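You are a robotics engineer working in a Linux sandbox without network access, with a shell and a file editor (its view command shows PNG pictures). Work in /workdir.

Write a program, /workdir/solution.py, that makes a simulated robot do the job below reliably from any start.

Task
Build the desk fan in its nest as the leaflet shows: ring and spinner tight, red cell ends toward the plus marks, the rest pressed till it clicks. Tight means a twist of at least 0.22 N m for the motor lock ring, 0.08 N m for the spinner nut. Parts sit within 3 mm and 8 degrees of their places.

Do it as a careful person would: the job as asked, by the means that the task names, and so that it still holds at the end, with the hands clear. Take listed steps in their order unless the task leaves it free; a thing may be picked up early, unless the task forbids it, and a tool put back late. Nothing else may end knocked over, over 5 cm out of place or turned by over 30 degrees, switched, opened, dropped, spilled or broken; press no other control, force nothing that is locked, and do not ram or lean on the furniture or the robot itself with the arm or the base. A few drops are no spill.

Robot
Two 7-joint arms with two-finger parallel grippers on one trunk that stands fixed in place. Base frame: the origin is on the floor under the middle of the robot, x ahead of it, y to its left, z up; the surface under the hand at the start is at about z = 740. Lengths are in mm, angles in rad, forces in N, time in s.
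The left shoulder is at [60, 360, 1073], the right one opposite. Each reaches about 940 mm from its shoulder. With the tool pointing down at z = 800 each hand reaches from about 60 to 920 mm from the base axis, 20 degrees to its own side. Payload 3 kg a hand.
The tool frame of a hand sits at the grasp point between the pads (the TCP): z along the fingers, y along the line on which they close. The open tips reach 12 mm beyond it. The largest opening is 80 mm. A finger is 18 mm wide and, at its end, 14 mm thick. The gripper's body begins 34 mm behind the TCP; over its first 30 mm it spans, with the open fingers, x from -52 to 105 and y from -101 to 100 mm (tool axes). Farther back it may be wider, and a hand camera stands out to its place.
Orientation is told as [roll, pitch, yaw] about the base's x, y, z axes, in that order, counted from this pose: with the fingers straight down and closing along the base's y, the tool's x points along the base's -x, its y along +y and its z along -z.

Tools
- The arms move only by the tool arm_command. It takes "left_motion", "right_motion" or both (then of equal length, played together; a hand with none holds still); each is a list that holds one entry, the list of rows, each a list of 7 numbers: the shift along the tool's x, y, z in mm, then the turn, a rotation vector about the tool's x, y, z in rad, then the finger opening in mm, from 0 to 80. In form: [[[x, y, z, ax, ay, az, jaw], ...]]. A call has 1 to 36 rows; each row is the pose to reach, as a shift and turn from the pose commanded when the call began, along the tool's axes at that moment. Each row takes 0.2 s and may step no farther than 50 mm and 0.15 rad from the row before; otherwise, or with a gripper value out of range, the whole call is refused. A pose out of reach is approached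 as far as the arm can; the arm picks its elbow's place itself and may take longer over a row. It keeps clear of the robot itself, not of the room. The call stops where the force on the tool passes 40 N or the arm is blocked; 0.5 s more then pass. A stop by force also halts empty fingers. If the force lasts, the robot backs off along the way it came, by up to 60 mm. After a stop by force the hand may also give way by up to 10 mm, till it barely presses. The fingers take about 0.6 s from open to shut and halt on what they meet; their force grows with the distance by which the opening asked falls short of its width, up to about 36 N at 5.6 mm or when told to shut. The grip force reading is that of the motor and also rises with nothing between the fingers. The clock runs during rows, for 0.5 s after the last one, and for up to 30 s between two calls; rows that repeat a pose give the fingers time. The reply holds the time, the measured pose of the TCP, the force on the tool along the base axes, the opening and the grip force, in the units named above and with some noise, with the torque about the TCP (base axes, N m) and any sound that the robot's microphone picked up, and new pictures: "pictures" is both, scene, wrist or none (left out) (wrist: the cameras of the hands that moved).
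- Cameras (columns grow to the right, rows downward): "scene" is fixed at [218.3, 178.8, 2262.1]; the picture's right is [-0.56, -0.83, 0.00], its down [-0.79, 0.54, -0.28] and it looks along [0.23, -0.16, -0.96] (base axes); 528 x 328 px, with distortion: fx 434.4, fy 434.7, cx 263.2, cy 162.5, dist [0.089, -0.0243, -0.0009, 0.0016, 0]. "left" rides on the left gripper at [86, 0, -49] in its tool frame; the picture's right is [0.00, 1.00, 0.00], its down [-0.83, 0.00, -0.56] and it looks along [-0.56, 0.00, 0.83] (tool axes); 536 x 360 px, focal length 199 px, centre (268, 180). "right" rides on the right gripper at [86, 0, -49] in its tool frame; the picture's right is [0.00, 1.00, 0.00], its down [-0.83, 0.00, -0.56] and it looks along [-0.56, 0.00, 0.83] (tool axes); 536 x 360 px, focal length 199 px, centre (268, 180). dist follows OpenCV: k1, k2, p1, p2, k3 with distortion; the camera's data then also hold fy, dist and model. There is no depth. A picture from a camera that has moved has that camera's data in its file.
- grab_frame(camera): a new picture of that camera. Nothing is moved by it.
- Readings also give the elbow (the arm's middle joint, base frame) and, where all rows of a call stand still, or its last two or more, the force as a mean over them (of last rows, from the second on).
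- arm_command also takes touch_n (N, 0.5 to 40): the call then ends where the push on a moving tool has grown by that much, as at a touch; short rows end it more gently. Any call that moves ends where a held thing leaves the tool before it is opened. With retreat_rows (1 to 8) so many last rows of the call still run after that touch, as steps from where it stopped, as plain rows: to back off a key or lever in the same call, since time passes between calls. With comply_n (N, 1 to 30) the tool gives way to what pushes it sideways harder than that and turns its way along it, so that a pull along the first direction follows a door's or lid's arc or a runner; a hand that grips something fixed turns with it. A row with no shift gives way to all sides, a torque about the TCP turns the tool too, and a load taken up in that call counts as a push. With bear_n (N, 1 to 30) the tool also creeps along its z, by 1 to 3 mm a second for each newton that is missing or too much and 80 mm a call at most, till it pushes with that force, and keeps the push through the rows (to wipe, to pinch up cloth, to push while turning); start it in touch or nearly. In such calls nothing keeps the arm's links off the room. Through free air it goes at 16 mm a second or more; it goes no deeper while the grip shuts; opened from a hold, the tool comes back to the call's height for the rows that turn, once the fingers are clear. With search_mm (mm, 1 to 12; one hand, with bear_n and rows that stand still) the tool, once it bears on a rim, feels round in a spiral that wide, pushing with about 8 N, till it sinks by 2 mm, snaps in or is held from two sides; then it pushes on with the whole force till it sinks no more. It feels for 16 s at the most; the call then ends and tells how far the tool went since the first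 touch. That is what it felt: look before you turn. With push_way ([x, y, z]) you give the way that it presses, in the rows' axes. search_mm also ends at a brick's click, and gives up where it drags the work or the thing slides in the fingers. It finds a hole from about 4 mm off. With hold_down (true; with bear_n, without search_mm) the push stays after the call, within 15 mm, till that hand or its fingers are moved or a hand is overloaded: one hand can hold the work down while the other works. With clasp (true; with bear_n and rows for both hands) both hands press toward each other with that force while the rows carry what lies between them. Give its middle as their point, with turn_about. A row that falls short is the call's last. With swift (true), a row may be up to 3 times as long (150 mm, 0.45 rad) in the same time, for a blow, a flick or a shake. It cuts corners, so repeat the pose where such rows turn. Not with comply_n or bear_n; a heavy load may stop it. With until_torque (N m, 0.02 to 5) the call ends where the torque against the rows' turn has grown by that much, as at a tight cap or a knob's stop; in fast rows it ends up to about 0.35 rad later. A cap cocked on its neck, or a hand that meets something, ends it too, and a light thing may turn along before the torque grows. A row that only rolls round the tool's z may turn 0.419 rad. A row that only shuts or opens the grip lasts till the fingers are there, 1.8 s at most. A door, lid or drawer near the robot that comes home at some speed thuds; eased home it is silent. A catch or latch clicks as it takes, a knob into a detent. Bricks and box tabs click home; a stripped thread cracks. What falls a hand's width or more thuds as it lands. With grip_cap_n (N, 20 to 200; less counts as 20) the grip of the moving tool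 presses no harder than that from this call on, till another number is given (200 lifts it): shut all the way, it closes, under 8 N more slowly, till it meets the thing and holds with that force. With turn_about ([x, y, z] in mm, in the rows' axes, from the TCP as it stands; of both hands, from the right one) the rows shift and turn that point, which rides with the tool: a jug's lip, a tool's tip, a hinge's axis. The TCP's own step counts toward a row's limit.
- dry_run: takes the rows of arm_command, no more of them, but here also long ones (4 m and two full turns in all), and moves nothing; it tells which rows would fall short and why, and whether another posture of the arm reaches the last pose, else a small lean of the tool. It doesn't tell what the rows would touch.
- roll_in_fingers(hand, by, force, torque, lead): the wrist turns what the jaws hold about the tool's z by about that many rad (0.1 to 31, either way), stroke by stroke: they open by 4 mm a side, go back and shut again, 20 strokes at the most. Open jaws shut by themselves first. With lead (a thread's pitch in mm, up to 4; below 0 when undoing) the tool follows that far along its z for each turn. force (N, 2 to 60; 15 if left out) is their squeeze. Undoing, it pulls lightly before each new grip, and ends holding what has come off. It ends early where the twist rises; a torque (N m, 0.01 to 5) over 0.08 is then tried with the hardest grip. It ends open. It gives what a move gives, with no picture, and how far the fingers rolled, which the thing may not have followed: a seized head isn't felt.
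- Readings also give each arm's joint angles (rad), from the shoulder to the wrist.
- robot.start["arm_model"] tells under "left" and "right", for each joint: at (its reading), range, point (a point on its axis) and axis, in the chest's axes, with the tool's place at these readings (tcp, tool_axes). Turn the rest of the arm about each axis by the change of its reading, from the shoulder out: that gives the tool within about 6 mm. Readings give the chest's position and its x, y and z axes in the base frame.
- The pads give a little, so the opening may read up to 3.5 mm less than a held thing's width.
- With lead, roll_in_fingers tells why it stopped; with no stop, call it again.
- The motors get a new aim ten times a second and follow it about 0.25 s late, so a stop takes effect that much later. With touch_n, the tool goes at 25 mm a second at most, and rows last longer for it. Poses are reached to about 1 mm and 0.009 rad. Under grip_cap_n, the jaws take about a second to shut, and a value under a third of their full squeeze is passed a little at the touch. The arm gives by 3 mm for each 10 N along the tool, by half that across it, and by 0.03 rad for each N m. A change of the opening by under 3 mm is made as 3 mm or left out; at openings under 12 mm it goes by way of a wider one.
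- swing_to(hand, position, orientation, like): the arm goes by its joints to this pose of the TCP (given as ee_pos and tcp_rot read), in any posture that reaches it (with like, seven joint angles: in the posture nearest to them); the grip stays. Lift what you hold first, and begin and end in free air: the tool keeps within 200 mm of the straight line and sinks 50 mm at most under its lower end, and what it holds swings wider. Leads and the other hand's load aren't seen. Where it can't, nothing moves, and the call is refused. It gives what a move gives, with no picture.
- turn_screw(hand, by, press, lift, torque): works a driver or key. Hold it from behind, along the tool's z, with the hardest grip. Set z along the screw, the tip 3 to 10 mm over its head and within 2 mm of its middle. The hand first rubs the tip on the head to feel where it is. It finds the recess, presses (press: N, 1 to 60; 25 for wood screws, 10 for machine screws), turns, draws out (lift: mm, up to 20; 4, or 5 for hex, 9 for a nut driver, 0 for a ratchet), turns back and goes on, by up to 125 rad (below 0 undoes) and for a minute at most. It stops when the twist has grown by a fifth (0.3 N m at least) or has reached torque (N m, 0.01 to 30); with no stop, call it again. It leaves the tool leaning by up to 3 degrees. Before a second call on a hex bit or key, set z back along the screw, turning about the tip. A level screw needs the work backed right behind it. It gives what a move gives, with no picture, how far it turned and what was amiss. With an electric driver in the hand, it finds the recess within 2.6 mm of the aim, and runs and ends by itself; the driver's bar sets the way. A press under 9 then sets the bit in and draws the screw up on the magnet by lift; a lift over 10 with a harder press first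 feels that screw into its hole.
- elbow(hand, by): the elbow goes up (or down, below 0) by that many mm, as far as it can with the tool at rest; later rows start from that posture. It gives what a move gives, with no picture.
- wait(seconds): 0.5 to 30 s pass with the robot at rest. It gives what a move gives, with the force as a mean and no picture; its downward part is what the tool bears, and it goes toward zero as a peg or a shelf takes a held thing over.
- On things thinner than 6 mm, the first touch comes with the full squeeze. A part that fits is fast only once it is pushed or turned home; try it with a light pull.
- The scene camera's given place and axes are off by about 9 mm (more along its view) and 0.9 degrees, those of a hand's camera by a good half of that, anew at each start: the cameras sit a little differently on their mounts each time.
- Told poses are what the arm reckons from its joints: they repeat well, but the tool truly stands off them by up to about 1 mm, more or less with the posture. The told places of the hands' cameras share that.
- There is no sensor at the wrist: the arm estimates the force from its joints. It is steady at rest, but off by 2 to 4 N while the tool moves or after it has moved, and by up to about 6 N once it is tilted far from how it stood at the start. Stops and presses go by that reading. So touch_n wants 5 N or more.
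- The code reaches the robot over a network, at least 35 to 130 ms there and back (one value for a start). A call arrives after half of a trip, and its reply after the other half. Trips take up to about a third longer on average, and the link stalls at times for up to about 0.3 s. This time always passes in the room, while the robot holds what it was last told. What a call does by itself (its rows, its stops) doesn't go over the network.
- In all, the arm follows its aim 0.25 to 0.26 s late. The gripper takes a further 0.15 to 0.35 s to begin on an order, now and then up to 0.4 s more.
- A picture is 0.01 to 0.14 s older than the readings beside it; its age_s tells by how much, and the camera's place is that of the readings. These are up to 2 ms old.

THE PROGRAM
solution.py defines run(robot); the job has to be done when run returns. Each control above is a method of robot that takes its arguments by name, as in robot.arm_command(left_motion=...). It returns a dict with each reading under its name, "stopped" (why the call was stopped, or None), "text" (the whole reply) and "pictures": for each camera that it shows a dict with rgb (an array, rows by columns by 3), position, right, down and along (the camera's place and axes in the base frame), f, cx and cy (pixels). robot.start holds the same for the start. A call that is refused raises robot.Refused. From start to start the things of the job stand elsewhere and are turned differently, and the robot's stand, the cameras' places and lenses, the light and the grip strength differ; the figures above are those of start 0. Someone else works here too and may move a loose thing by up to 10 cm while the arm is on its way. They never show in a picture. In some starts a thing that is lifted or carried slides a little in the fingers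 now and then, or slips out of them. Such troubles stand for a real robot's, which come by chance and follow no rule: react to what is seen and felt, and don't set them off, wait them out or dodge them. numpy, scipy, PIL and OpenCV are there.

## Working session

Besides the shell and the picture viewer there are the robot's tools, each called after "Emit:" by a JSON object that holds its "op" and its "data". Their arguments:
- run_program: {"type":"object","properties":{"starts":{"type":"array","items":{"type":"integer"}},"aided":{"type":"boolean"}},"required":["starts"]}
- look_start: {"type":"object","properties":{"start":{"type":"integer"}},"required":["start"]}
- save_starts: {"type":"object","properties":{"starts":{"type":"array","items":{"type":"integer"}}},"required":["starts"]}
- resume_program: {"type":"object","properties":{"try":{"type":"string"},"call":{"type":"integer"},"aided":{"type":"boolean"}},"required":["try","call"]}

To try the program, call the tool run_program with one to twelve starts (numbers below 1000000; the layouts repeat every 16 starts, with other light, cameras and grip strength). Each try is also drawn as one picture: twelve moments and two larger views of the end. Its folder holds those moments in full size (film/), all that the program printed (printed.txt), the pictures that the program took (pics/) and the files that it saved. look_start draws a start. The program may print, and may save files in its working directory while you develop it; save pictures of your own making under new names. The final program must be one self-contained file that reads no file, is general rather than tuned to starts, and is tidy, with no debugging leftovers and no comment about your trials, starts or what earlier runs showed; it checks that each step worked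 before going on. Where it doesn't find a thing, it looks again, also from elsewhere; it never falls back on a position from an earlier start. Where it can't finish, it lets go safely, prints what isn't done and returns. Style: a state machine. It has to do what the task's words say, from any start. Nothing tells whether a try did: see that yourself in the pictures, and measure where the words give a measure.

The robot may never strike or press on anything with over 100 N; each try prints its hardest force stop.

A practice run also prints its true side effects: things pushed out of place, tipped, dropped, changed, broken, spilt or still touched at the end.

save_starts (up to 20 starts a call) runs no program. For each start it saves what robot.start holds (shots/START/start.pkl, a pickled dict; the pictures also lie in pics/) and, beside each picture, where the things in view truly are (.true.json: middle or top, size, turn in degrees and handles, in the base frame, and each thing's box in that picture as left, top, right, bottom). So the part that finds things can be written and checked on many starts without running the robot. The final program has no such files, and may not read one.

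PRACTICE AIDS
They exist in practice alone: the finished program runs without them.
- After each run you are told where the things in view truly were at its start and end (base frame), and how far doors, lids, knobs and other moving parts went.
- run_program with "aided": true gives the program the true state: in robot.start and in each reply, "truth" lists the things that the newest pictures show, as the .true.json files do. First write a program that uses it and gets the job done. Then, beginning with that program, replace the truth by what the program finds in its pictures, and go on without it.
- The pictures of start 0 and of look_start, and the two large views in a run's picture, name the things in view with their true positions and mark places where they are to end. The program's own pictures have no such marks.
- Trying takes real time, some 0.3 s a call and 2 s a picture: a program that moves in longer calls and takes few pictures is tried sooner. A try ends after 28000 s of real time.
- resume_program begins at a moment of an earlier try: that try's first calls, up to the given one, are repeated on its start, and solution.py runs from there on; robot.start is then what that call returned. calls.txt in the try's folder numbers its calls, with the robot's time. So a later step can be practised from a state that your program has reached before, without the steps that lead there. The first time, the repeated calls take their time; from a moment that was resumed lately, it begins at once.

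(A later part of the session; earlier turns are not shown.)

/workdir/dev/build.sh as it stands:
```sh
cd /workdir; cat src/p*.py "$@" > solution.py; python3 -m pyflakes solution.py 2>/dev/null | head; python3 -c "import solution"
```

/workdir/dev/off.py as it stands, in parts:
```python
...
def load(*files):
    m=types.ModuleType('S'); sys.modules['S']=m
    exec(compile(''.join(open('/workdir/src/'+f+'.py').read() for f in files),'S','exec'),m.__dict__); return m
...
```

Emit:
{"op": "run_program", "data": {"starts": [212,213,214,215,216,217,218,219,220,221,222,223]}}

```text
start 212: the program ran to its end; ended at 784 s after 323 calls; force stops 0; side effects: none; picture: runs/041_start212/film.png
truly, at the start (base frame, mm): fan motor middle [465.0, -244.0, 769.0], turned 104.0 degrees; fan propeller middle [655.0, -250.0, 750.0], turned -90.0 degrees; front guard middle [566.0, 212.0, 763.0], turned -82.0 degrees; speed board middle [778.0, -325.0, 756.0], turned 37.0 degrees; motor lock ring middle [592.0, -461.0, 750.0], turned -83.0 degrees; spinner nut middle [378.0, -336.0, 747.0], turned 53.0 degrees; centre cap middle [439.0, 225.0, 745.0], turned -46.0 degrees; retaining cap middle [350.0, 38.0, 746.0], turned 111.0 degrees; retaining cap middle [389.0, -167.0, 746.0], turned -139.0 degrees; retaining cap middle [357.0, 92.0, 746.0], turned 72.0 degrees; retaining cap middle [685.0, 326.0, 746.0], turned 17.0 degrees; battery cell middle [746.0, -164.0, 749.0], turned -97.0 degrees; battery cell middle [426.0, -464.0, 749.0], turned -115.0 degrees; foot cover middle [505.0, 411.0, 750.0], turned 155.0 degrees; speed knob middle [352.0, 149.0, 748.0], turned 42.0 degrees; desk fan cell holder middle [515.0, -365.0, 745.0], turned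 -90.0 degrees
truly, at the end (base frame, mm): fan motor middle [579.0, -21.0, 784.0], turned 92.0 degrees; fan propeller middle [655.0, -250.0, 750.0], turned -90.0 degrees; front guard middle [566.0, 212.0, 763.0], turned -82.0 degrees; speed board middle [778.0, -325.0, 756.0], turned 37.0 degrees; motor lock ring middle [592.0, -461.0, 750.0], turned -83.0 degrees; spinner nut middle [378.0, -336.0, 747.0], turned 53.0 degrees; centre cap middle [439.0, 225.0, 745.0], turned -46.0 degrees; retaining cap middle [350.0, 38.0, 746.0], turned 111.0 degrees; retaining cap middle [389.0, -167.0, 746.0], turned -139.0 degrees; retaining cap middle [357.0, 92.0, 746.0], turned 72.0 degrees; retaining cap middle [685.0, 326.0, 746.0], turned 17.0 degrees; battery cell middle [746.0, -164.0, 749.0], turned -97.0 degrees; battery cell middle [426.0, -464.0, 749.0], turned -115.0 degrees; foot cover middle [505.0, 411.0, 750.0], turned 155.0 degrees; speed knob middle [352.0, 149.0, 748.0], turned 42.0 degrees; desk fan cell holder middle [515.0, -365.0, 745.0], turned -90.0 degrees
fan motor: it is not in its place
fan motor: no hand can take it
fan motor: it is not where it was seen
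fan motor: no hand can take it
fan motor: it is not where it was seen
fan motor: it is nowhere to be seen
fan motor: it is nowhere to be seen
Not done: fan motor, motor lock ring, fan propeller, spinner nut, front guard, retaining cap, retaining cap, retaining cap, retaining cap, centre cap, battery cell, battery cell, speed board, foot cover, speed knob

start 213: the program ran to its end; ended at 1099 s after 463 calls; force stops 0; side effects: none; picture: runs/041_start213/film.png
truly, at the start (base frame, mm): fan motor middle [515.0, 29.0, 769.0], turned -4.0 degrees; fan propeller middle [801.0, -154.0, 750.0], turned 125.0 degrees; front guard middle [836.0, 306.0, 763.0], turned -85.0 degrees; speed board middle [820.0, -291.0, 756.0], turned 60.0 degrees; motor lock ring middle [673.0, -139.0, 750.0], turned -178.0 degrees; spinner nut middle [544.0, -278.0, 747.0], turned 86.0 degrees; centre cap middle [683.0, 542.0, 745.0], turned 8.0 degrees; retaining cap middle [639.0, 229.0, 746.0], turned -26.0 degrees; retaining cap middle [604.0, 390.0, 746.0], turned 151.0 degrees; retaining cap middle [542.0, 370.0, 746.0], turned 46.0 degrees; retaining cap middle [507.0, 235.0, 746.0], turned 8.0 degrees; battery cell middle [545.0, -201.0, 749.0], turned -72.0 degrees; battery cell middle [745.0, -396.0, 749.0], turned 112.0 degrees; foot cover middle [687.0, 446.0, 750.0], turned 3.0 degrees; speed knob middle [681.0, 327.0, 748.0], turned -133.0 degrees; desk fan cell holder middle [665.0, -265.0, 745.0], turned -90.0 degrees
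truly, at the end (base frame, mm): fan propeller middle [733.0, 81.0, 788.0], turned 141.0 degrees; front guard middle [735.0, 79.0, 809.0], turned -90.0 degrees; centre cap middle [735.0, 79.0, 832.0], turned -37.0 degrees; retaining cap middle [674.0, 18.0, 797.0], turned 16.0 degrees; retaining cap middle [797.0, 18.0, 797.0], turned -37.0 degrees; foot cover middle [611.0, 80.0, 766.0], turned -90.0 degrees; speed knob middle [612.0, 80.0, 784.0], turned -162.0 degrees
The fan is built.

start 214: the program ran to its end; ended at 1054 s after 444 calls; force stops 1, the hardest at 40 N; side effects: none; picture: runs/041_start214/film.png
truly, at the start (base frame, mm): fan motor middle [426.0, -73.0, 769.0], turned 150.0 degrees; fan propeller middle [619.0, -106.0, 750.0], turned -137.0 degrees; front guard middle [544.0, 352.0, 763.0], turned -85.0 degrees; speed board middle [367.0, -146.0, 756.0], turned -132.0 degrees; motor lock ring middle [567.0, -316.0, 750.0], turned 135.0 degrees; spinner nut middle [311.0, -141.0, 747.0], turned -85.0 degrees; centre cap middle [321.0, 345.0, 745.0], turned -113.0 degrees; retaining cap middle [342.0, -7.0, 746.0], turned -40.0 degrees; retaining cap middle [396.0, 390.0, 746.0], turned 142.0 degrees; retaining cap middle [659.0, 303.0, 746.0], turned 166.0 degrees; retaining cap middle [339.0, 297.0, 746.0], turned -56.0 degrees; battery cell middle [485.0, -109.0, 749.0], turned -77.0 degrees; battery cell middle [378.0, -359.0, 749.0], turned 25.0 degrees; foot cover middle [460.0, 527.0, 750.0], turned -169.0 degrees; speed knob middle [417.0, 290.0, 748.0], turned 58.0 degrees; desk fan body middle [498.0, 130.0, 773.0], turned -90.0 degrees
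truly, at the end (base frame, mm): fan propeller middle [534.0, 126.0, 788.0], turned -123.0 degrees; front guard middle [534.0, 129.0, 809.0], turned -90.0 degrees; speed board middle [411.0, 130.0, 771.0], turned -90.0 degrees; motor lock ring middle [535.0, 129.0, 766.0], turned 164.0 degrees; centre cap middle [534.0, 129.0, 832.0], turned -144.0 degrees; retaining cap middle [596.0, 67.0, 797.0], turned 8.0 degrees; retaining cap middle [473.0, 68.0, 797.0], turned 8.0 degrees; retaining cap middle [596.0, 190.0, 797.0], turned 151.0 degrees; retaining cap middle [473.0, 191.0, 797.0], turned -71.0 degrees; foot cover middle [411.0, 130.0, 766.0], turned 90.0 degrees; speed knob middle [411.0, 130.0, 784.0], turned 72.0 degrees
The fan is built.

start 215: the program ran to its end; ended at 1097 s after 479 calls; force stops 0; side effects: none; picture: runs/041_start215/film.png
truly, at the start (base frame, mm): fan motor middle [462.0, 121.0, 769.0], turned 121.0 degrees; fan propeller middle [702.0, -30.0, 750.0], turned -75.0 degrees; front guard middle [785.0, 408.0, 763.0], turned -67.0 degrees; speed board middle [748.0, -153.0, 756.0], turned -75.0 degrees; motor lock ring middle [867.0, -183.0, 750.0], turned -15.0 degrees; spinner nut middle [730.0, -227.0, 747.0], turned -99.0 degrees; centre cap middle [592.0, 432.0, 745.0], turned 73.0 degrees; retaining cap middle [498.0, 375.0, 746.0], turned 96.0 degrees; retaining cap middle [483.0, 205.0, 746.0], turned -133.0 degrees; retaining cap middle [512.0, 519.0, 746.0], turned -153.0 degrees; retaining cap middle [485.0, 475.0, 746.0], turned 79.0 degrees; battery cell middle [829.0, 61.0, 749.0], turned 32.0 degrees; battery cell middle [504.0, -66.0, 749.0], turned 54.0 degrees; foot cover middle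 [596.0, 593.0, 750.0], turned -71.0 degrees; speed knob middle [733.0, 560.0, 748.0], turned -134.0 degrees; desk fan cell holder middle [615.0, -165.0, 745.0], turned -90.0 degrees
truly, at the end (base frame, mm): fan propeller middle [686.0, 178.0, 788.0], turned -60.0 degrees; front guard middle [685.0, 180.0, 809.0], turned -90.0 degrees; centre cap middle [685.0, 180.0, 832.0], turned 42.0 degrees; retaining cap middle [747.0, 242.0, 797.0], turned -117.0 degrees; retaining cap middle [624.0, 118.0, 797.0], turned 163.0 degrees; retaining cap middle [623.0, 241.0, 797.0], turned 49.0 degrees; foot cover middle [561.0, 179.0, 766.0], turned -90.0 degrees; speed knob middle [562.0, 179.0, 784.0], turned -163.0 degrees
The fan is built.

start 216: the program ran to its end; ended at 1122 s after 464 calls; force stops 0; side effects: none; picture: runs/041_start216/film.png
truly, at the start (base frame, mm): fan motor middle [429.0, -135.0, 769.0], turned 79.0 degrees; fan propeller middle [741.0, -111.0, 750.0], turned -29.0 degrees; front guard middle [709.0, 360.0, 763.0], turned -92.0 degrees; speed board middle [559.0, -40.0, 756.0], turned -59.0 degrees; motor lock ring middle [434.0, 69.0, 750.0], turned 60.0 degrees; spinner nut middle [448.0, -208.0, 747.0], turned -68.0 degrees; centre cap middle [421.0, 356.0, 745.0], turned 147.0 degrees; retaining cap middle [487.0, 474.0, 746.0], turned -13.0 degrees; retaining cap middle [554.0, 280.0, 746.0], turned 178.0 degrees; retaining cap middle [518.0, 427.0, 746.0], turned -177.0 degrees; retaining cap middle [406.0, 444.0, 746.0], turned -60.0 degrees; battery cell middle [603.0, -353.0, 749.0], turned -37.0 degrees; battery cell middle [754.0, -313.0, 749.0], turned -62.0 degrees; foot cover middle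 [651.0, 497.0, 750.0], turned -2.0 degrees; speed knob middle [481.0, 264.0, 748.0], turned 29.0 degrees; desk fan cell holder middle [565.0, -215.0, 745.0], turned -90.0 degrees
truly, at the end (base frame, mm): fan propeller middle [639.0, 130.0, 788.0], turned -11.0 degrees; front guard middle [636.0, 131.0, 809.0], turned -90.0 degrees; speed board middle [512.0, 130.0, 771.0], turned -90.0 degrees; motor lock ring middle [636.0, 130.0, 766.0], turned -108.0 degrees; centre cap middle [636.0, 131.0, 832.0], turned 131.0 degrees; retaining cap middle [574.0, 192.0, 798.0], turned -43.0 degrees; retaining cap middle [697.0, 192.0, 797.0], turned 147.0 degrees; retaining cap middle [697.0, 69.0, 797.0], turned 153.0 degrees; retaining cap middle [574.0, 69.0, 798.0], turned -104.0 degrees; foot cover middle [512.0, 130.0, 766.0], turned -90.0 degrees; speed knob middle [512.0, 130.0, 784.0], turned 88.0 degrees
fan propeller: the part slipped out of the fingers
battery cell: the part slipped out of the fingers
The fan is built.

start 217: the program ran to its end; ended at 1038 s after 438 calls; force stops 0; side effects: none; picture: runs/041_start217/film.png
truly, at the start (base frame, mm): fan motor middle [425.0, 284.0, 769.0], turned 172.0 degrees; fan propeller middle [609.0, -114.0, 750.0], turned -72.0 degrees; front guard middle [614.0, 356.0, 763.0], turned 180.0 degrees; speed board middle [629.0, -283.0, 756.0], turned 70.0 degrees; motor lock ring middle [452.0, -113.0, 750.0], turned 51.0 degrees; spinner nut middle [301.0, -192.0, 747.0], turned 172.0 degrees; centre cap middle [330.0, 214.0, 745.0], turned 79.0 degrees; retaining cap middle [363.0, 432.0, 746.0], turned -15.0 degrees; retaining cap middle [412.0, -20.0, 746.0], turned -159.0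 degrees; retaining cap middle [422.0, 413.0, 746.0], turned -41.0 degrees; retaining cap middle [473.0, 302.0, 746.0], turned 162.0 degrees; battery cell middle [655.0, 13.0, 749.0], turned -101.0 degrees; battery cell middle [383.0, -312.0, 749.0], turned 172.0 degrees; foot cover middle [499.0, 494.0, 750.0], turned 169.0 degrees; speed knob middle [344.0, 328.0, 748.0], turned 35.0 degrees; desk fan body middle [498.0, 130.0, 773.0], turned -90.0 degrees
truly, at the end (base frame, mm): fan propeller middle [536.0, 127.0, 788.0], turned -56.0 degrees; front guard middle [534.0, 129.0, 809.0], turned 180.0 degrees; speed board middle [411.0, 130.0, 771.0], turned 90.0 degrees; motor lock ring middle [535.0, 129.0, 766.0], turned 46.0 degrees; spinner nut middle [534.0, 129.0, 806.0], turned -141.0 degrees; centre cap middle [534.0, 129.0, 832.0], turned 33.0 degrees; retaining cap middle [473.0, 68.0, 797.0], turned -166.0 degrees; retaining cap middle [473.0, 191.0, 797.0], turned -72.0 degrees; retaining cap middle [596.0, 190.0, 797.0], turned 147.0 degrees; foot cover middle [411.0, 130.0, 766.0], turned 90.0 degrees; speed knob middle [411.0, 130.0, 784.0], turned 21.0 degrees
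The fan is built.

start 218: the program ran to its end; ended at 1069 s after 449 calls; force stops 0; side effects: none; picture: runs/041_start218/film.png
truly, at the start (base frame, mm): fan motor middle [418.0, -44.0, 769.0], turned -61.0 degrees; fan propeller middle [767.0, -171.0, 750.0], turned 170.0 degrees; front guard middle [692.0, 234.0, 763.0], turned 96.0 degrees; speed board middle [472.0, -132.0, 756.0], turned -3.0 degrees; motor lock ring middle [415.0, 69.0, 750.0], turned 27.0 degrees; spinner nut middle [566.0, -229.0, 747.0], turned 154.0 degrees; centre cap middle [398.0, 185.0, 745.0], turned -4.0 degrees; retaining cap middle [451.0, 390.0, 746.0], turned -25.0 degrees; retaining cap middle [382.0, 7.0, 746.0], turned -119.0 degrees; retaining cap middle [495.0, -193.0, 746.0], turned -51.0 degrees; retaining cap middle [544.0, 254.0, 746.0], turned 17.0 degrees; battery cell middle [787.0, -350.0, 749.0], turned -60.0 degrees; battery cell middle [420.0, -310.0, 749.0], turned 46.0 degrees; foot cover middle [648.0, 387.0, 750.0], turned 9.0 degrees; speed knob middle [651.0, 495.0, 748.0], turned 52.0 degrees; desk fan body middle [598.0, 30.0, 773.0], turned -90.0 degrees
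truly, at the end (base frame, mm): fan propeller middle [633.0, 29.0, 788.0], turned -176.0 degrees; front guard middle [636.0, 30.0, 809.0], turned 90.0 degrees; retaining cap middle [574.0, -32.0, 797.0], turned -72.0 degrees; retaining cap middle [697.0, -32.0, 797.0], turned -36.0 degrees; foot cover middle [511.0, 30.0, 766.0], turned -90.0 degrees; speed knob middle [512.0, 30.0, 784.0], turned 7.0 degrees; desk fan cell holder middle [565.0, -315.0, 745.0], turned -90.0 degrees
The fan is built.

start 219: the program ran to its end; ended at 1434 s after 638 calls; force stops 0; side effects: none; picture: runs/041_start219/film.png
truly, at the start (base frame, mm): fan motor middle [693.0, -275.0, 769.0], turned -31.0 degrees; fan propeller middle [862.0, -260.0, 750.0], turned 117.0 degrees; front guard middle [663.0, 295.0, 763.0], turned -84.0 degrees; speed board middle [705.0, -140.0, 756.0], turned -93.0 degrees; motor lock ring middle [541.0, -203.0, 750.0], turned 149.0 degrees; spinner nut middle [463.0, -85.0, 747.0], turned 142.0 degrees; centre cap middle [683.0, 488.0, 745.0], turned -108.0 degrees; retaining cap middle [445.0, -31.0, 746.0], turned 16.0 degrees; retaining cap middle [517.0, 193.0, 746.0], turned -125.0 degrees; retaining cap middle [467.0, 225.0, 746.0], turned 17.0 degrees; retaining cap middle [817.0, 80.0, 746.0], turned -135.0 degrees; battery cell middle [619.0, -206.0, 749.0], turned 105.0 degrees; battery cell middle [509.0, -301.0, 749.0], turned 56.0 degrees; foot cover middle [531.0, 366.0, 750.0], turned -90.0 degrees; speed knob middle [450.0, 86.0, 748.0], turned -135.0 degrees; desk fan cell holder middle [615.0, -315.0, 745.0], turned -90.0 degrees
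truly, at the end (base frame, mm): fan propeller middle [683.0, 30.0, 788.0], turned 176.0 degrees; front guard middle [686.0, 30.0, 809.0], turned -90.0 degrees; motor lock ring middle [686.0, 30.0, 766.0], turned 141.0 degrees; spinner nut middle [686.0, 30.0, 806.0], turned 144.0 degrees; retaining cap middle [747.0, -31.0, 797.0], turned 1.0 degrees; retaining cap middle [624.0, -31.0, 797.0], turned 4.0 degrees; foot cover middle [562.0, 30.0, 766.0], turned -90.0 degrees; speed knob middle [562.0, 30.0, 784.0], turned -136.0 degrees; desk fan cell holder middle [615.0, -315.0, 745.0], turned -90.0 degrees
front guard: the part slipped out of the fingers
battery cell: it does not sit right, and is taken out again
The fan is built.

start 220: the program ran to its end; ended at 1080 s after 444 calls; force stops 0; side effects: none; picture: runs/041_start220/film.png
truly, at the start (base frame, mm): fan motor middle [373.0, 239.0, 769.0], turned 147.0 degrees; fan propeller middle [643.0, -38.0, 750.0], turned -77.0 degrees; front guard middle [646.0, 389.0, 763.0], turned 7.0 degrees; speed board middle [375.0, -157.0, 756.0], turned 81.0 degrees; motor lock ring middle [474.0, -290.0, 750.0], turned 48.0 degrees; spinner nut middle [411.0, 25.0, 747.0], turned 1.0 degrees; centre cap middle [467.0, 424.0, 745.0], turned -80.0 degrees; retaining cap middle [468.0, 615.0, 746.0], turned -166.0 degrees; retaining cap middle [361.0, 123.0, 746.0], turned 68.0 degrees; retaining cap middle [360.0, 8.0, 746.0], turned 40.0 degrees; retaining cap middle [453.0, 562.0, 746.0], turned -43.0 degrees; battery cell middle [475.0, -4.0, 749.0], turned -49.0 degrees; battery cell middle [449.0, -82.0, 749.0], turned 150.0 degrees; foot cover middle [632.0, 552.0, 750.0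], turned 160.0 degrees; speed knob middle [458.0, 349.0, 748.0], turned 134.0 degrees; desk fan body middle [548.0, 180.0, 773.0], turned -90.0 degrees
truly, at the end (base frame, mm): fan propeller middle [588.0, 177.0, 788.0], turned -62.0 degrees; front guard middle [586.0, 179.0, 809.0], turned 0.0 degrees; motor lock ring middle [586.0, 179.0, 766.0], turned 63.0 degrees; centre cap middle [586.0, 179.0, 832.0], turned -111.0 degrees; retaining cap middle [524.0, 118.0, 797.0], turned 134.0 degrees; retaining cap middle [647.0, 241.0, 797.0], turned 98.0 degrees; retaining cap middle [524.0, 241.0, 797.0], turned -64.0 degrees; foot cover middle [462.0, 180.0, 766.0], turned 90.0 degrees; speed knob middle [462.0, 179.0, 784.0], turned 119.0 degrees
front guard: the part slipped out of the fingers
The fan is built.

start 221: the program ran to its end; ended at 1577 s after 661 calls; force stops 0; side effects: none; picture: runs/041_start221/film.png
truly, at the start (base frame, mm): fan motor middle [527.0, 28.0, 769.0], turned 44.0 degrees; fan propeller middle [755.0, -139.0, 750.0], turned -79.0 degrees; front guard middle [807.0, 325.0, 763.0], turned -3.0 degrees; speed board middle [864.0, -186.0, 756.0], turned -102.0 degrees; motor lock ring middle [768.0, -360.0, 750.0], turned -18.0 degrees; spinner nut middle [587.0, -174.0, 747.0], turned -104.0 degrees; centre cap middle [562.0, 358.0, 745.0], turned -10.0 degrees; retaining cap middle [655.0, -108.0, 746.0], turned 60.0 degrees; retaining cap middle [677.0, 288.0, 746.0], turned 110.0 degrees; retaining cap middle [620.0, -76.0, 746.0], turned 178.0 degrees; retaining cap middle [583.0, 228.0, 746.0], turned 175.0 degrees; battery cell middle [556.0, -345.0, 749.0], turned -97.0 degrees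; battery cell middle [816.0, -272.0, 749.0], turned 93.0 degrees; foot cover middle [792.0, 501.0, 750.0], turned -150.0 degrees; speed knob middle [521.0, 156.0, 748.0], turned -105.0 degrees; desk fan cell holder middle [665.0, -265.0, 745.0], turned -90.0 degrees
truly, at the end (base frame, mm): fan propeller middle [737.0, 78.0, 788.0], turned -63.0 degrees; front guard middle [736.0, 80.0, 809.0], turned -90.0 degrees; speed board middle [612.0, 80.0, 771.0], turned -90.0 degrees; motor lock ring middle [736.0, 80.0, 766.0], turned -26.0 degrees; centre cap middle [736.0, 80.0, 832.0], turned -26.0 degrees; retaining cap middle [797.0, 19.0, 797.0], turned 45.0 degrees; retaining cap middle [797.0, 142.0, 797.0], turned 98.0 degrees; retaining cap middle [674.0, 19.0, 797.0], turned 178.0 degrees; retaining cap middle [674.0, 142.0, 797.0], turned -168.0 degrees; foot cover middle [612.0, 80.0, 766.0], turned -90.0 degrees; speed knob middle [612.0, 80.0, 784.0], turned -105.0 degrees
fan motor: the part slipped out of the fingers
fan motor: the part slipped out of the fingers
front guard: it is not where it was seen
The fan is built.

start 222: the program ran to its end; ended at 1100 s after 394 calls; force stops 0; side effects: none; picture: runs/041_start222/film.png
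truly, at the start (base frame, mm): fan motor middle [724.0, -381.0, 769.0], turned 32.0 degrees; fan propeller middle [847.0, -213.0, 750.0], turned 84.0 degrees; front guard middle [731.0, 274.0, 763.0], turned -179.0 degrees; speed board middle [521.0, -292.0, 756.0], turned -118.0 degrees; motor lock ring middle [453.0, -64.0, 750.0], turned 118.0 degrees; spinner nut middle [595.0, -123.0, 747.0], turned 159.0 degrees; centre cap middle [553.0, 203.0, 745.0], turned 62.0 degrees; retaining cap middle [836.0, 5.0, 746.0], turned -174.0 degrees; retaining cap middle [547.0, 263.0, 746.0], turned 37.0 degrees; retaining cap middle [490.0, 2.0, 746.0], turned -17.0 degrees; retaining cap middle [459.0, 111.0, 746.0], turned 40.0 degrees; battery cell middle [511.0, -149.0, 749.0], turned -44.0 degrees; battery cell middle [801.0, -341.0, 749.0], turned -62.0 degrees; foot cover middle [596.0, 451.0, 750.0], turned -40.0 degrees; speed knob middle [492.0, 234.0, 748.0], turned -118.0 degrees; desk fan cell holder middle [615.0, -315.0, 745.0], turned -90.0 degrees
truly, at the end (base frame, mm): fan propeller middle [683.0, 31.0, 788.0], turned 130.0 degrees; front guard middle [686.0, 29.0, 809.0], turned 180.0 degrees; speed board middle [521.0, -292.0, 756.0], turned -118.0 degrees; motor lock ring middle [686.0, 29.0, 766.0], turned 102.0 degrees; spinner nut middle [685.0, 29.0, 806.0], turned 176.0 degrees; centre cap middle [553.0, 203.0, 745.0], turned 62.0 degrees; retaining cap middle [831.0, 15.0, 748.0], turned -142.0 degrees; retaining cap middle [747.0, 91.0, 797.0], turned 21.0 degrees; retaining cap middle [747.0, -32.0, 798.0], turned -33.0 degrees; retaining cap middle [624.0, 91.0, 797.0], turned 38.0 degrees; battery cell middle [511.0, -149.0,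 749.0], turned -44.0 degrees; battery cell middle [801.0, -341.0, 749.0], turned -62.0 degrees; foot cover middle [596.0, 451.0, 750.0], turned -40.0 degrees; speed knob middle [492.0, 234.0, 748.0], turned -118.0 degrees; desk fan cell holder middle [615.0, -315.0, 745.0], turned -90.0 degrees
retaining cap: the part slipped out of the fingers
retaining cap: no hand can take it
retaining cap: no hand can take it
retaining cap: no hand can take it
retaining cap: no hand can take it
retaining cap: no hand can take it
retaining cap: no hand can take it
retaining cap: no hand can take it
Not done: retaining cap, centre cap, battery cell, battery cell, speed board, foot cover, speed knob

start 223: the program ran to its end; ended at 1233 s after 515 calls; force stops 0; side effects: none; picture: runs/041_start223/film.png
truly, at the start (base frame, mm): fan motor middle [487.0, 119.0, 769.0], turned -81.0 degrees; fan propeller middle [576.0, -185.0, 750.0], turned 70.0 degrees; front guard middle [695.0, 255.0, 763.0], turned -87.0 degrees; speed board middle [846.0, -180.0, 756.0], turned 118.0 degrees; motor lock ring middle [781.0, -292.0, 750.0], turned 0.0 degrees; spinner nut middle [480.0, -396.0, 747.0], turned 20.0 degrees; centre cap middle [560.0, 309.0, 745.0], turned -58.0 degrees; retaining cap middle [831.0, 194.0, 746.0], turned -146.0 degrees; retaining cap middle [483.0, -39.0, 746.0], turned -172.0 degrees; retaining cap middle [499.0, 255.0, 746.0], turned -167.0 degrees; retaining cap middle [461.0, 235.0, 746.0], turned -61.0 degrees; battery cell middle [490.0, -308.0, 749.0], turned 157.0 degrees; battery cell middle [545.0, -403.0, 749.0], turned -123.0 degrees; foot cover middle [707.0, 454.0, 750.0], turned -24.0 degrees; speed knob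 middle [574.0, 181.0, 748.0], turned 80.0 degrees; desk fan cell holder middle [615.0, -315.0, 745.0], turned -90.0 degrees
truly, at the end (base frame, mm): fan propeller middle [685.0, 31.0, 788.0], turned 86.0 degrees; front guard middle [686.0, 29.0, 809.0], turned -90.0 degrees; motor lock ring middle [685.0, 29.0, 766.0], turned 15.0 degrees; spinner nut middle [685.0, 29.0, 806.0], turned 52.0 degrees; centre cap middle [686.0, 29.0, 832.0], turned -74.0 degrees; retaining cap middle [747.0, 91.0, 797.0], turned 94.0 degrees; retaining cap middle [747.0, -32.0, 797.0], turned 164.0 degrees; retaining cap middle [624.0, 91.0, 797.0], turned 177.0 degrees; retaining cap middle [624.0, -32.0, 797.0], turned -76.0 degrees; foot cover middle [561.0, 29.0, 766.0], turned -90.0 degrees; speed knob middle [562.0, 29.0, 784.0], turned 124.0 degrees; desk fan cell holder middle [615.0, -315.0, 745.0], turned -90.0 degrees
speed knob: it is not where it was seen
The fan is built.
```

View /workdir/runs/041_start212/film.png

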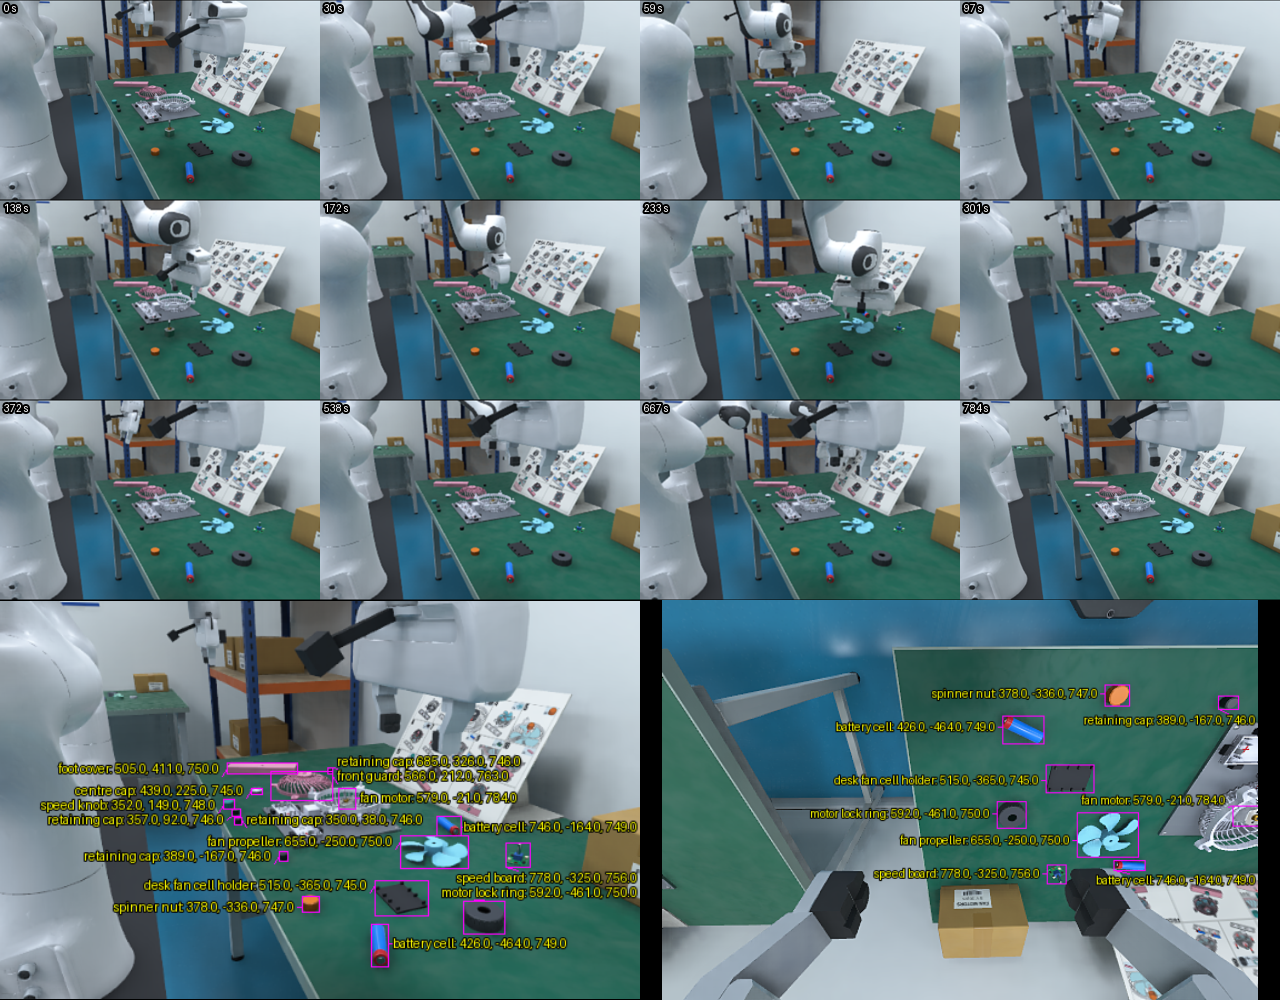

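```bash
cd /workdir; ls runs/041_start212 runs/041_start212/pics | head -150; sed -n 30,110p runs/041_start212/calls.txt | cut -c1-220
```

```text
runs/041_start212:
calls.txt
film
film.png
pics
printed.txt
solution.py

runs/041_start212/pics:
000_left.json
000_left.png
000_right.json
000_right.png
000_scene.json
000_scene.png
002_left.json
002_left.png
003_left.json
003_left.png
005_left.json
005_left.png
009_left.json
009_left.png
012_left.json
012_left.png
014_left.json
014_left.png
019_left.json
019_left.png
023_left.json
023_left.png
024_left.json
024_left.png
029_left.json
029_left.png
033_right.json
033_right.png
036_right.json
036_right.png
040_right.json
040_right.png
043_right.json
043_right.png
045_right.json
045_right.png
050_right.json
050_right.png
054_right.json
054_right.png
055_right.json
055_right.png
059_right.json
059_right.png
061_right.json
061_right.png
063_right.json
063_right.png
064_right.json
064_right.png
065_right.json
065_right.png
068_left.json
068_left.png
069_left.json
069_left.png
071_left.json
071_left.png
072_left.json
072_left.png
076_right.json
076_right.png
080_right.json
080_right.png
081_right.json
081_right.png
107_left.json
107_left.png
109_left.json
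109_left.png
110_left.json
110_left.png
111_left.json
111_left.png
113_right.json
113_right.png
115_right.json
115_right.png
116_right.json
116_right.png
117_right.json
117_right.png
120_right.json
120_right.png
123_right.json
123_right.png
126_right.json
126_right.png
128_right.json
128_right.png
131_right.json
131_right.png
134_right.json
134_right.png
142_left.json
142_left.png
143_left.json
143_left.png
144_left.json
144_left.png
145_left.json
145_left.png
148_right.json
148_right.png
149_right.json
149_right.png
150_right.json
150_right.png
151_right.json
151_right.png
156_left.json
156_left.png
159_left.json
159_left.png
163_left.json
163_left.png
164_left.json
164_left.png
167_left.json
167_left.png
170_left.json
170_left.png
174_left.json
174_left.png
175_left.json
175_left.png
178_left.json
178_left.png
182_left.json
182_left.png
185_left.json
185_left.png
186_left.json
186_left.png
191_left.json
191_left.png
193_left.json
193_left.png
194_left.json
194_left.png
195_left.json
30 65.4 s arm_command
31 66.4 s arm_command
32 67.2 s arm_command
33 69.9 s arm_command
34 71.1 s arm_command
35 72.9 s arm_command
36 73.7 s arm_command
37 78.3 s arm_command
38 80.3 s arm_command
39 81.4 s arm_command
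40 82.2 s arm_command
41 84.8 s arm_command
42 85.8 s arm_command
43 87.7 s arm_command
44 88.7 s arm_command
45 91.7 s arm_command
46 92.7 s arm_command
47 95.0 s arm_command
48 97.4 s arm_command
49 99.6 s arm_command
50 102.2 s arm_command
51 104.5 s arm_command
52 106.3 s arm_command
53 109.7 s arm_command
54 111.9 s arm_command
55 114.6 s arm_command
56 116.8 s arm_command
57 130.2 s arm_command
58 133.8 s arm_command
59 134.8 s arm_command
60 135.7 s arm_command
61 137.7 s arm_command
62 138.9 s arm_command
63 140.2 s arm_command
64 141.8 s arm_command
65 144.6 s arm_command
66 145.6 s arm_command
67 147.2 s arm_command
68 149.1 s arm_command
69 151.7 s arm_command
70 153.3 s arm_command
71 155.2 s arm_command
72 156.9 s arm_command
73 158.7 s arm_command
74 161.0 s arm_command
75 163.4 s arm_command
76 165.4 s arm_command
77 166.8 s arm_command
78 167.9 s arm_command
79 170.5 s arm_command
80 172.1 s arm_command
81 173.5 s arm_command
82 174.6 s arm_command
83 178.2 s arm_command
84 179.0 s swing_to
85 182.2 s arm_command
86 184.5 s arm_command
87 187.1 s arm_command
88 189.4 s arm_command
89 191.2 s arm_command
90 194.6 s arm_command
91 196.8 s arm_command
92 199.5 s arm_command
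93 201.7 s arm_command
94 220.1 s arm_command
95 221.3 s arm_command
96 222.9 s arm_command
97 225.7 s arm_command
98 227.6 s arm_command
99 228.7 s arm_command
100 231.6 s arm_command
101 233.4 s arm_command
102 234.6 s arm_command
103 236.2 s arm_command
104 239.1 s arm_command
105 240.9 s arm_command
106 242.5 s arm_command
107 245.3 s arm_command
108 247.2 s arm_command
109 252.3 s arm_command
110 253.9 s arm_command
```

```bash
cd /workdir && ls runs/041_start212/pics | grep png | tr '\n' ' '; cat runs/041_start212/printed.txt | head; cat dev/trace.py; cat runs/041_start212/pics/081_right.json
```

```text
000_left.png 000_right.png 000_scene.png 002_left.png 003_left.png 005_left.png 009_left.png 012_left.png 014_left.png 019_left.png 023_left.png 024_left.png 029_left.png 033_right.png 036_right.png 040_right.png 043_right.png 045_right.png 050_right.png 054_right.png 055_right.png 059_right.png 061_right.png 063_right.png 064_right.png 065_right.png 068_left.png 069_left.png 071_left.png 072_left.png 076_right.png 080_right.png 081_right.png 107_left.png 109_left.png 110_left.png 111_left.png 113_right.png 115_right.png 116_right.png 117_right.png 120_right.png 123_right.png 126_right.png 128_right.png 131_right.png 134_right.png 142_left.png 143_left.png 144_left.png 145_left.png 148_right.png 149_right.png 150_right.png 151_right.png 156_left.png 159_left.png 163_left.png 164_left.png 167_left.png 170_left.png 174_left.png 175_left.png 178_left.png 182_left.png 185_left.png 186_left.png 191_left.png 193_left.png 194_left.png 195_left.png 197_right.png 198_right.png 199_right.png 200_right.png 203_right.png 206_right.png 209_right.png 210_right.png 213_right.png 217_right.png 221_right.png 224_right.png 228_right.png 229_right.png 232_right.png 235_right.png 242_left.png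 243_left.png 244_left.png 245_left.png 247_right.png 249_right.png 250_right.png 251_right.png 256_left.png 259_left.png 262_left.png 265_left.png 268_left.png 271_left.png 276_right.png 279_right.png 282_right.png 285_right.png 291_left.png 294_left.png 297_left.png 298_left.png 301_left.png 304_left.png 312_left.png 315_left.png 318_left.png 321_left.png 324_left.png 328_left.png 331_left.png 332_left.png 335_left.png 338_left.png 339_left.png 344_left.png 346_left.png 347_left.png 348_left.png 350_right.png 351_right.png 352_right.png 353_right.png 358_left.png 359_left.png 360_left.png 361_left.png 363_right.png 364_right.png 365_right.png 366_right.png fan motor: it is not in its place
fan motor: no hand can take it
fan motor: it is not where it was seen
fan motor: no hand can take it
fan motor: it is not where it was seen
fan motor: it is nowhere to be seen
fan motor: it is nowhere to be seen
Not done: fan motor, motor lock ring, fan propeller, spinner nut, front guard, retaining cap, retaining cap, retaining cap, retaining cap, centre cap, battery cell, battery cell, speed board, foot cover, speed knob


import sys, time, traceback, pickle
_call=Link.call
def call(self,control,**a):
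    try: return _call(self,control,**a)
    finally:
        r=self.reply; h=a.get('hand') or ('left' if 'left_motion' in a else 'right')
        o={k:v for k,v in a.items() if not k.endswith('_motion') and k not in('hand','push_way','like','position','orientation')}
        n=len(a[h+'_motion'][0]) if h+'_motion' in a else 0
        extra=[l for l in r['text'].split('\n') if not l.startswith(('left_','right_','chest','clock','stops so','truth')) and 'joints allow' not in l and 'picture' not in l]
        JOB.ncall+=1
        with open('trace.txt','a') as f:
            print(f"{JOB.ncall} {JOB.tag()} {h[0]} t={r['clock']} n={n} {o or ''} p={r[h+'_ee_pos']} r={r[h+'_tcp_rot']} F={r[h+'_ft_force']} Tz={r[h+'_torque'][2]} w={r[h+'_grip_width']} q3={r[h+'_joint angles'][2]}"
                  +(f" H={JOB.height():.1f}" if JOB.hold is not None and JOB.plan else ''),' | '.join(extra)[:400],file=f)
Link.call=call
_vinit=View.__init__
def vinit(s,arm):
    _vinit(s,arm); r=arm.link.reply
    rec={k:v for k,v in r.items() if k not in('pictures','text')}; pic=dict(r['pictures'][arm.side]); rgb=pic.pop('rgb')
    rec.update(pic=pic,hand=arm.side,tag=JOB.tag(),png=cv2.imencode('.png',rgb)[1],hold=None if JOB.hold is None else (JOB.hold.pos,JOB.hold.rot),ndone=len(JOB.done),ncall=JOB.ncall,
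               fan=(JOB.fans[arm].pos,JOB.fans[arm].rot) if JOB.fans else None,part=JOB.plan and (JOB.plan.part.pose.pos,JOB.plan.part.pose.rot))
    with open('views.pkl','ab') as f: pickle.dump(rec,f)
View.__init__=vinit
_pp=pressing_pose
def pressing_pose(*a):
    t=_pp(*a); JOB.note('press at',np.round(t.pos,1),f'yaw {tool_yaw(t):.2f} pitch {tool_pitch(t):.2f}'); return t
class DevJob(Job):
    ncall=0; state='start'
    def tag(s): return f"{s.state}:{s.step.kind.name.replace(' ','_') if len(s.done)<len(STEPS) else 'end'}"
    def note(s,*a):
        with open('trace.txt','a') as f: print('#',*a,file=f)
def _wrapstate(name):
    f=getattr(Job,name)
    def g(s):
        s.state=name; t=time.process_time()
        try: r=f(s)
        except Setback as e: s.note('SETBACK',name,e); raise
        if name=='choose' and r not in (State.FINISH,State.SEARCH):
            p=s.plan; s.note('plan',p.part.kind.fallen,p.arm.side,'final' if p.final else 'RELAY',np.round(p.tool.pos),p.grip.width,p.jaw,f'yaw {tool_yaw(p.tool):.2f} pitch {tool_pitch(p.tool):.2f} ->',np.round(p.goal.pos),f'yaw {tool_yaw(p.moved_to(p.goal)):.2f} cost {p.cost:.1f} cpu {time.process_time()-t:.1f}')
        if name=='calibrate':
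            cal={}
            for a in s.arms:
                cal[a.side]=(a.mount.pos,a.mount.rot); cal['fan'+a.side]=(s.fans[a].pos,s.fans[a].rot); cal['white'+a.side]=a.white
                s.note('cal',a.side,np.round(s.fans[a].pos,2),round(s.fans[a].yaw,4),np.round(a.mount.pos,1))
            pickle.dump(cal,open('cal.pkl','wb'))
        if name=='measure': a=s.plan.arm; s.note('fan',a.side,np.round(s.fans[a].pos[:2],2),round(s.fans[a].yaw,4),'goal',np.round(s.plan.goal.pos[:2],2))
        if name=='survey': s.note('survey',[(p.kind.name[-6:],p.kind.fallen,*map(int,p.pose.pos[:2]),round(p.evidence,2)) for p in s.parts],f'cpu {time.process_time()-t:.1f}')
        return r
    setattr(DevJob,name,g)
for st in State: _wrapstate(st.name.lower())
def run(robot):
    global JOB
    JOB=DevJob(robot)
    try: JOB.run()
    except Exception: print(traceback.format_exc()[-900:])
    print('clock',JOB.link.reply['clock'],'calls',JOB.ncall)
_ex=examine
def examine(v,k,p):
    r=_ex(v,k,p)
    if JOB.state=='sight': JOB.note('sight',round(r.evidence,2),round(r.pose.yaw,3))
    return r
{"position": [385.3, -264.2, 878.0], "right": [-0.2614, 0.9653, 0.0013], "down": [0.7989, 0.2155, 0.5615], "along": [0.5417, 0.1479, -0.8275], "f": 199.3, "cx": 268.0, "cy": 180.0, "age_s": 0.098}
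```

View /workdir/runs/041_start222/film.png

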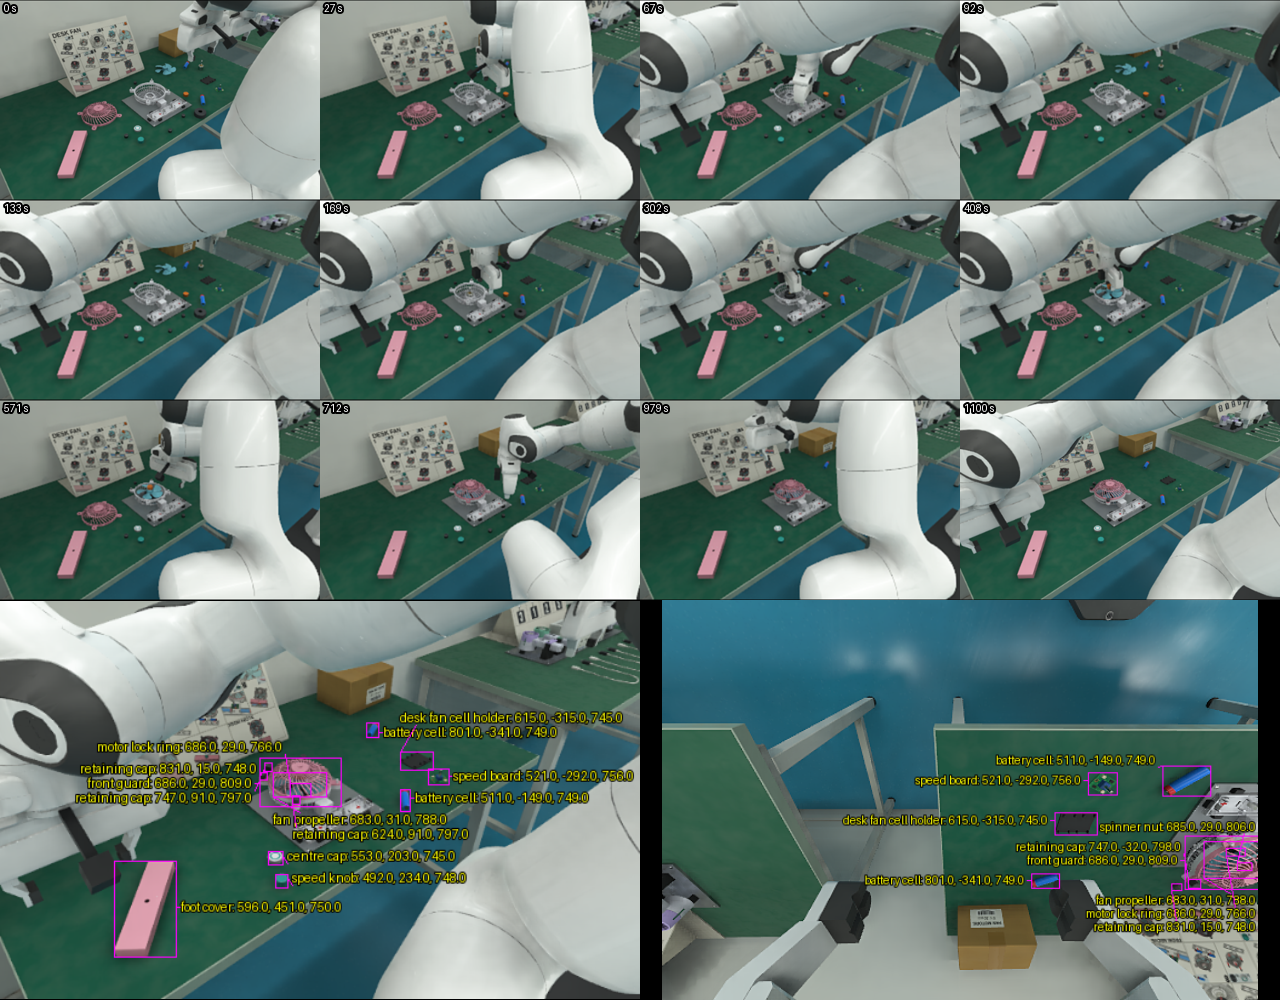

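```bash
cd /workdir && cat > tmp/m2.py <<'EOF'
import sys,cv2,json,numpy as np,glob
d=sys.argv[1]; P=np.array(eval(sys.argv[2]),float); R=int(sys.argv[3]); names=sys.argv[4:]
ims=[]
for n in names:
    f=glob.glob(f'{d}/pics/{int(n):03d}_*.png')[0]; j=json.load(open(f[:-3]+'json')); im=cv2.imread(f)
    v=P-j['position']; z=v@j['along']; u=j['cx']+j['f']*(v@j['right'])/z; w=j['cy']+j['f']*(v@j['down'])/z
    r=R*j['f']/z; s=200/r
    M=np.array([[s,0,200-s*u],[0,s,200-s*w]]); c=cv2.warpAffine(im,M,(400,400),flags=cv2.INTER_CUBIC)
    cv2.putText(c,f'{n} z{z:.0f}',(4,14),0,0.5,(0,255,255)); ims.append(c)
while len(ims)%3: ims.append(ims[0]*0)
cv2.imwrite('tmp/a.png',np.vstack([np.hstack(ims[i:i+3]) for i in range(0,len(ims),3)]))
EOF
python3 - <<'EOF'
import json,glob,numpy as np
P=np.array([582,-21,780])
r=[]
for f in sorted(glob.glob('/workdir/runs/041_start212/pics/*_[lr]*.json')):
    j=json.load(open(f)); v=P-j['position']; z=v@j['along']
    if z>0 and abs(v@j['right']/z)<1.2 and abs(v@j['down']/z)<.85: r.append((f.split('/')[-1][:3],int(np.linalg.norm(v))))
print(r)
EOF
```

```text
[('000', 396), ('002', 355), ('003', 200), ('005', 184), ('009', 219), ('012', 222), ('014', 207), ('024', 107), ('029', 163), ('033', 198), ('036', 184), ('043', 105), ('050', 217), ('054', 205), ('055', 219), ('059', 162), ('061', 431), ('063', 347), ('065', 574), ('068', 434), ('069', 351), ('072', 578), ('076', 224), ('080', 287), ('081', 327), ('107', 474), ('109', 376), ('111', 628), ('113', 450), ('115', 347), ('116', 492), ('117', 570), ('142', 418), ('143', 333), ('144', 474), ('145', 537), ('148', 447), ('149', 370), ('182', 227), ('191', 431), ('193', 366), ('197', 399), ('198', 330), ('199', 476), ('200', 525), ('229', 257), ('242', 470), ('243', 362), ('244', 521), ('245',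 602), ('247', 473), ('249', 367), ('250', 533), ('251', 611), ('256', 351), ('259', 365), ('312', 376), ('315', 400), ('344', 397), ('346', 334), ('347', 491), ('348', 536), ('350', 413), ('351', 354), ('353', 577), ('358', 463), ('359', 378), ('361', 627), ('363', 430), ('364', 335), ('365', 473), ('366', 544)]
```

```bash
cd /workdir && python3 tmp/m2.py runs/041_start212 "[582,-21,770]" 70 24 43 182 229 115 143
```

```text
(no output)
```

View /workdir/tmp/a.png

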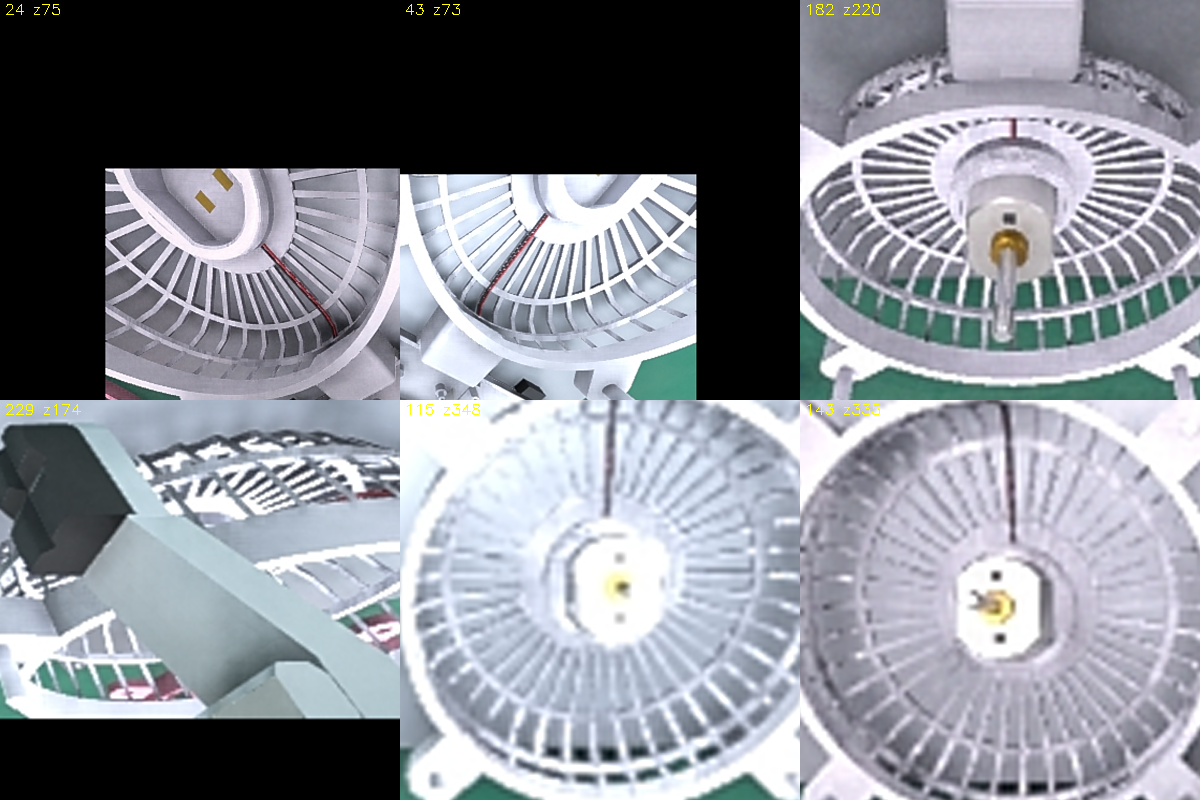

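```bash
cd /workdir && sh dev/build.sh dev/trace.py
```

```text
(no output)
```

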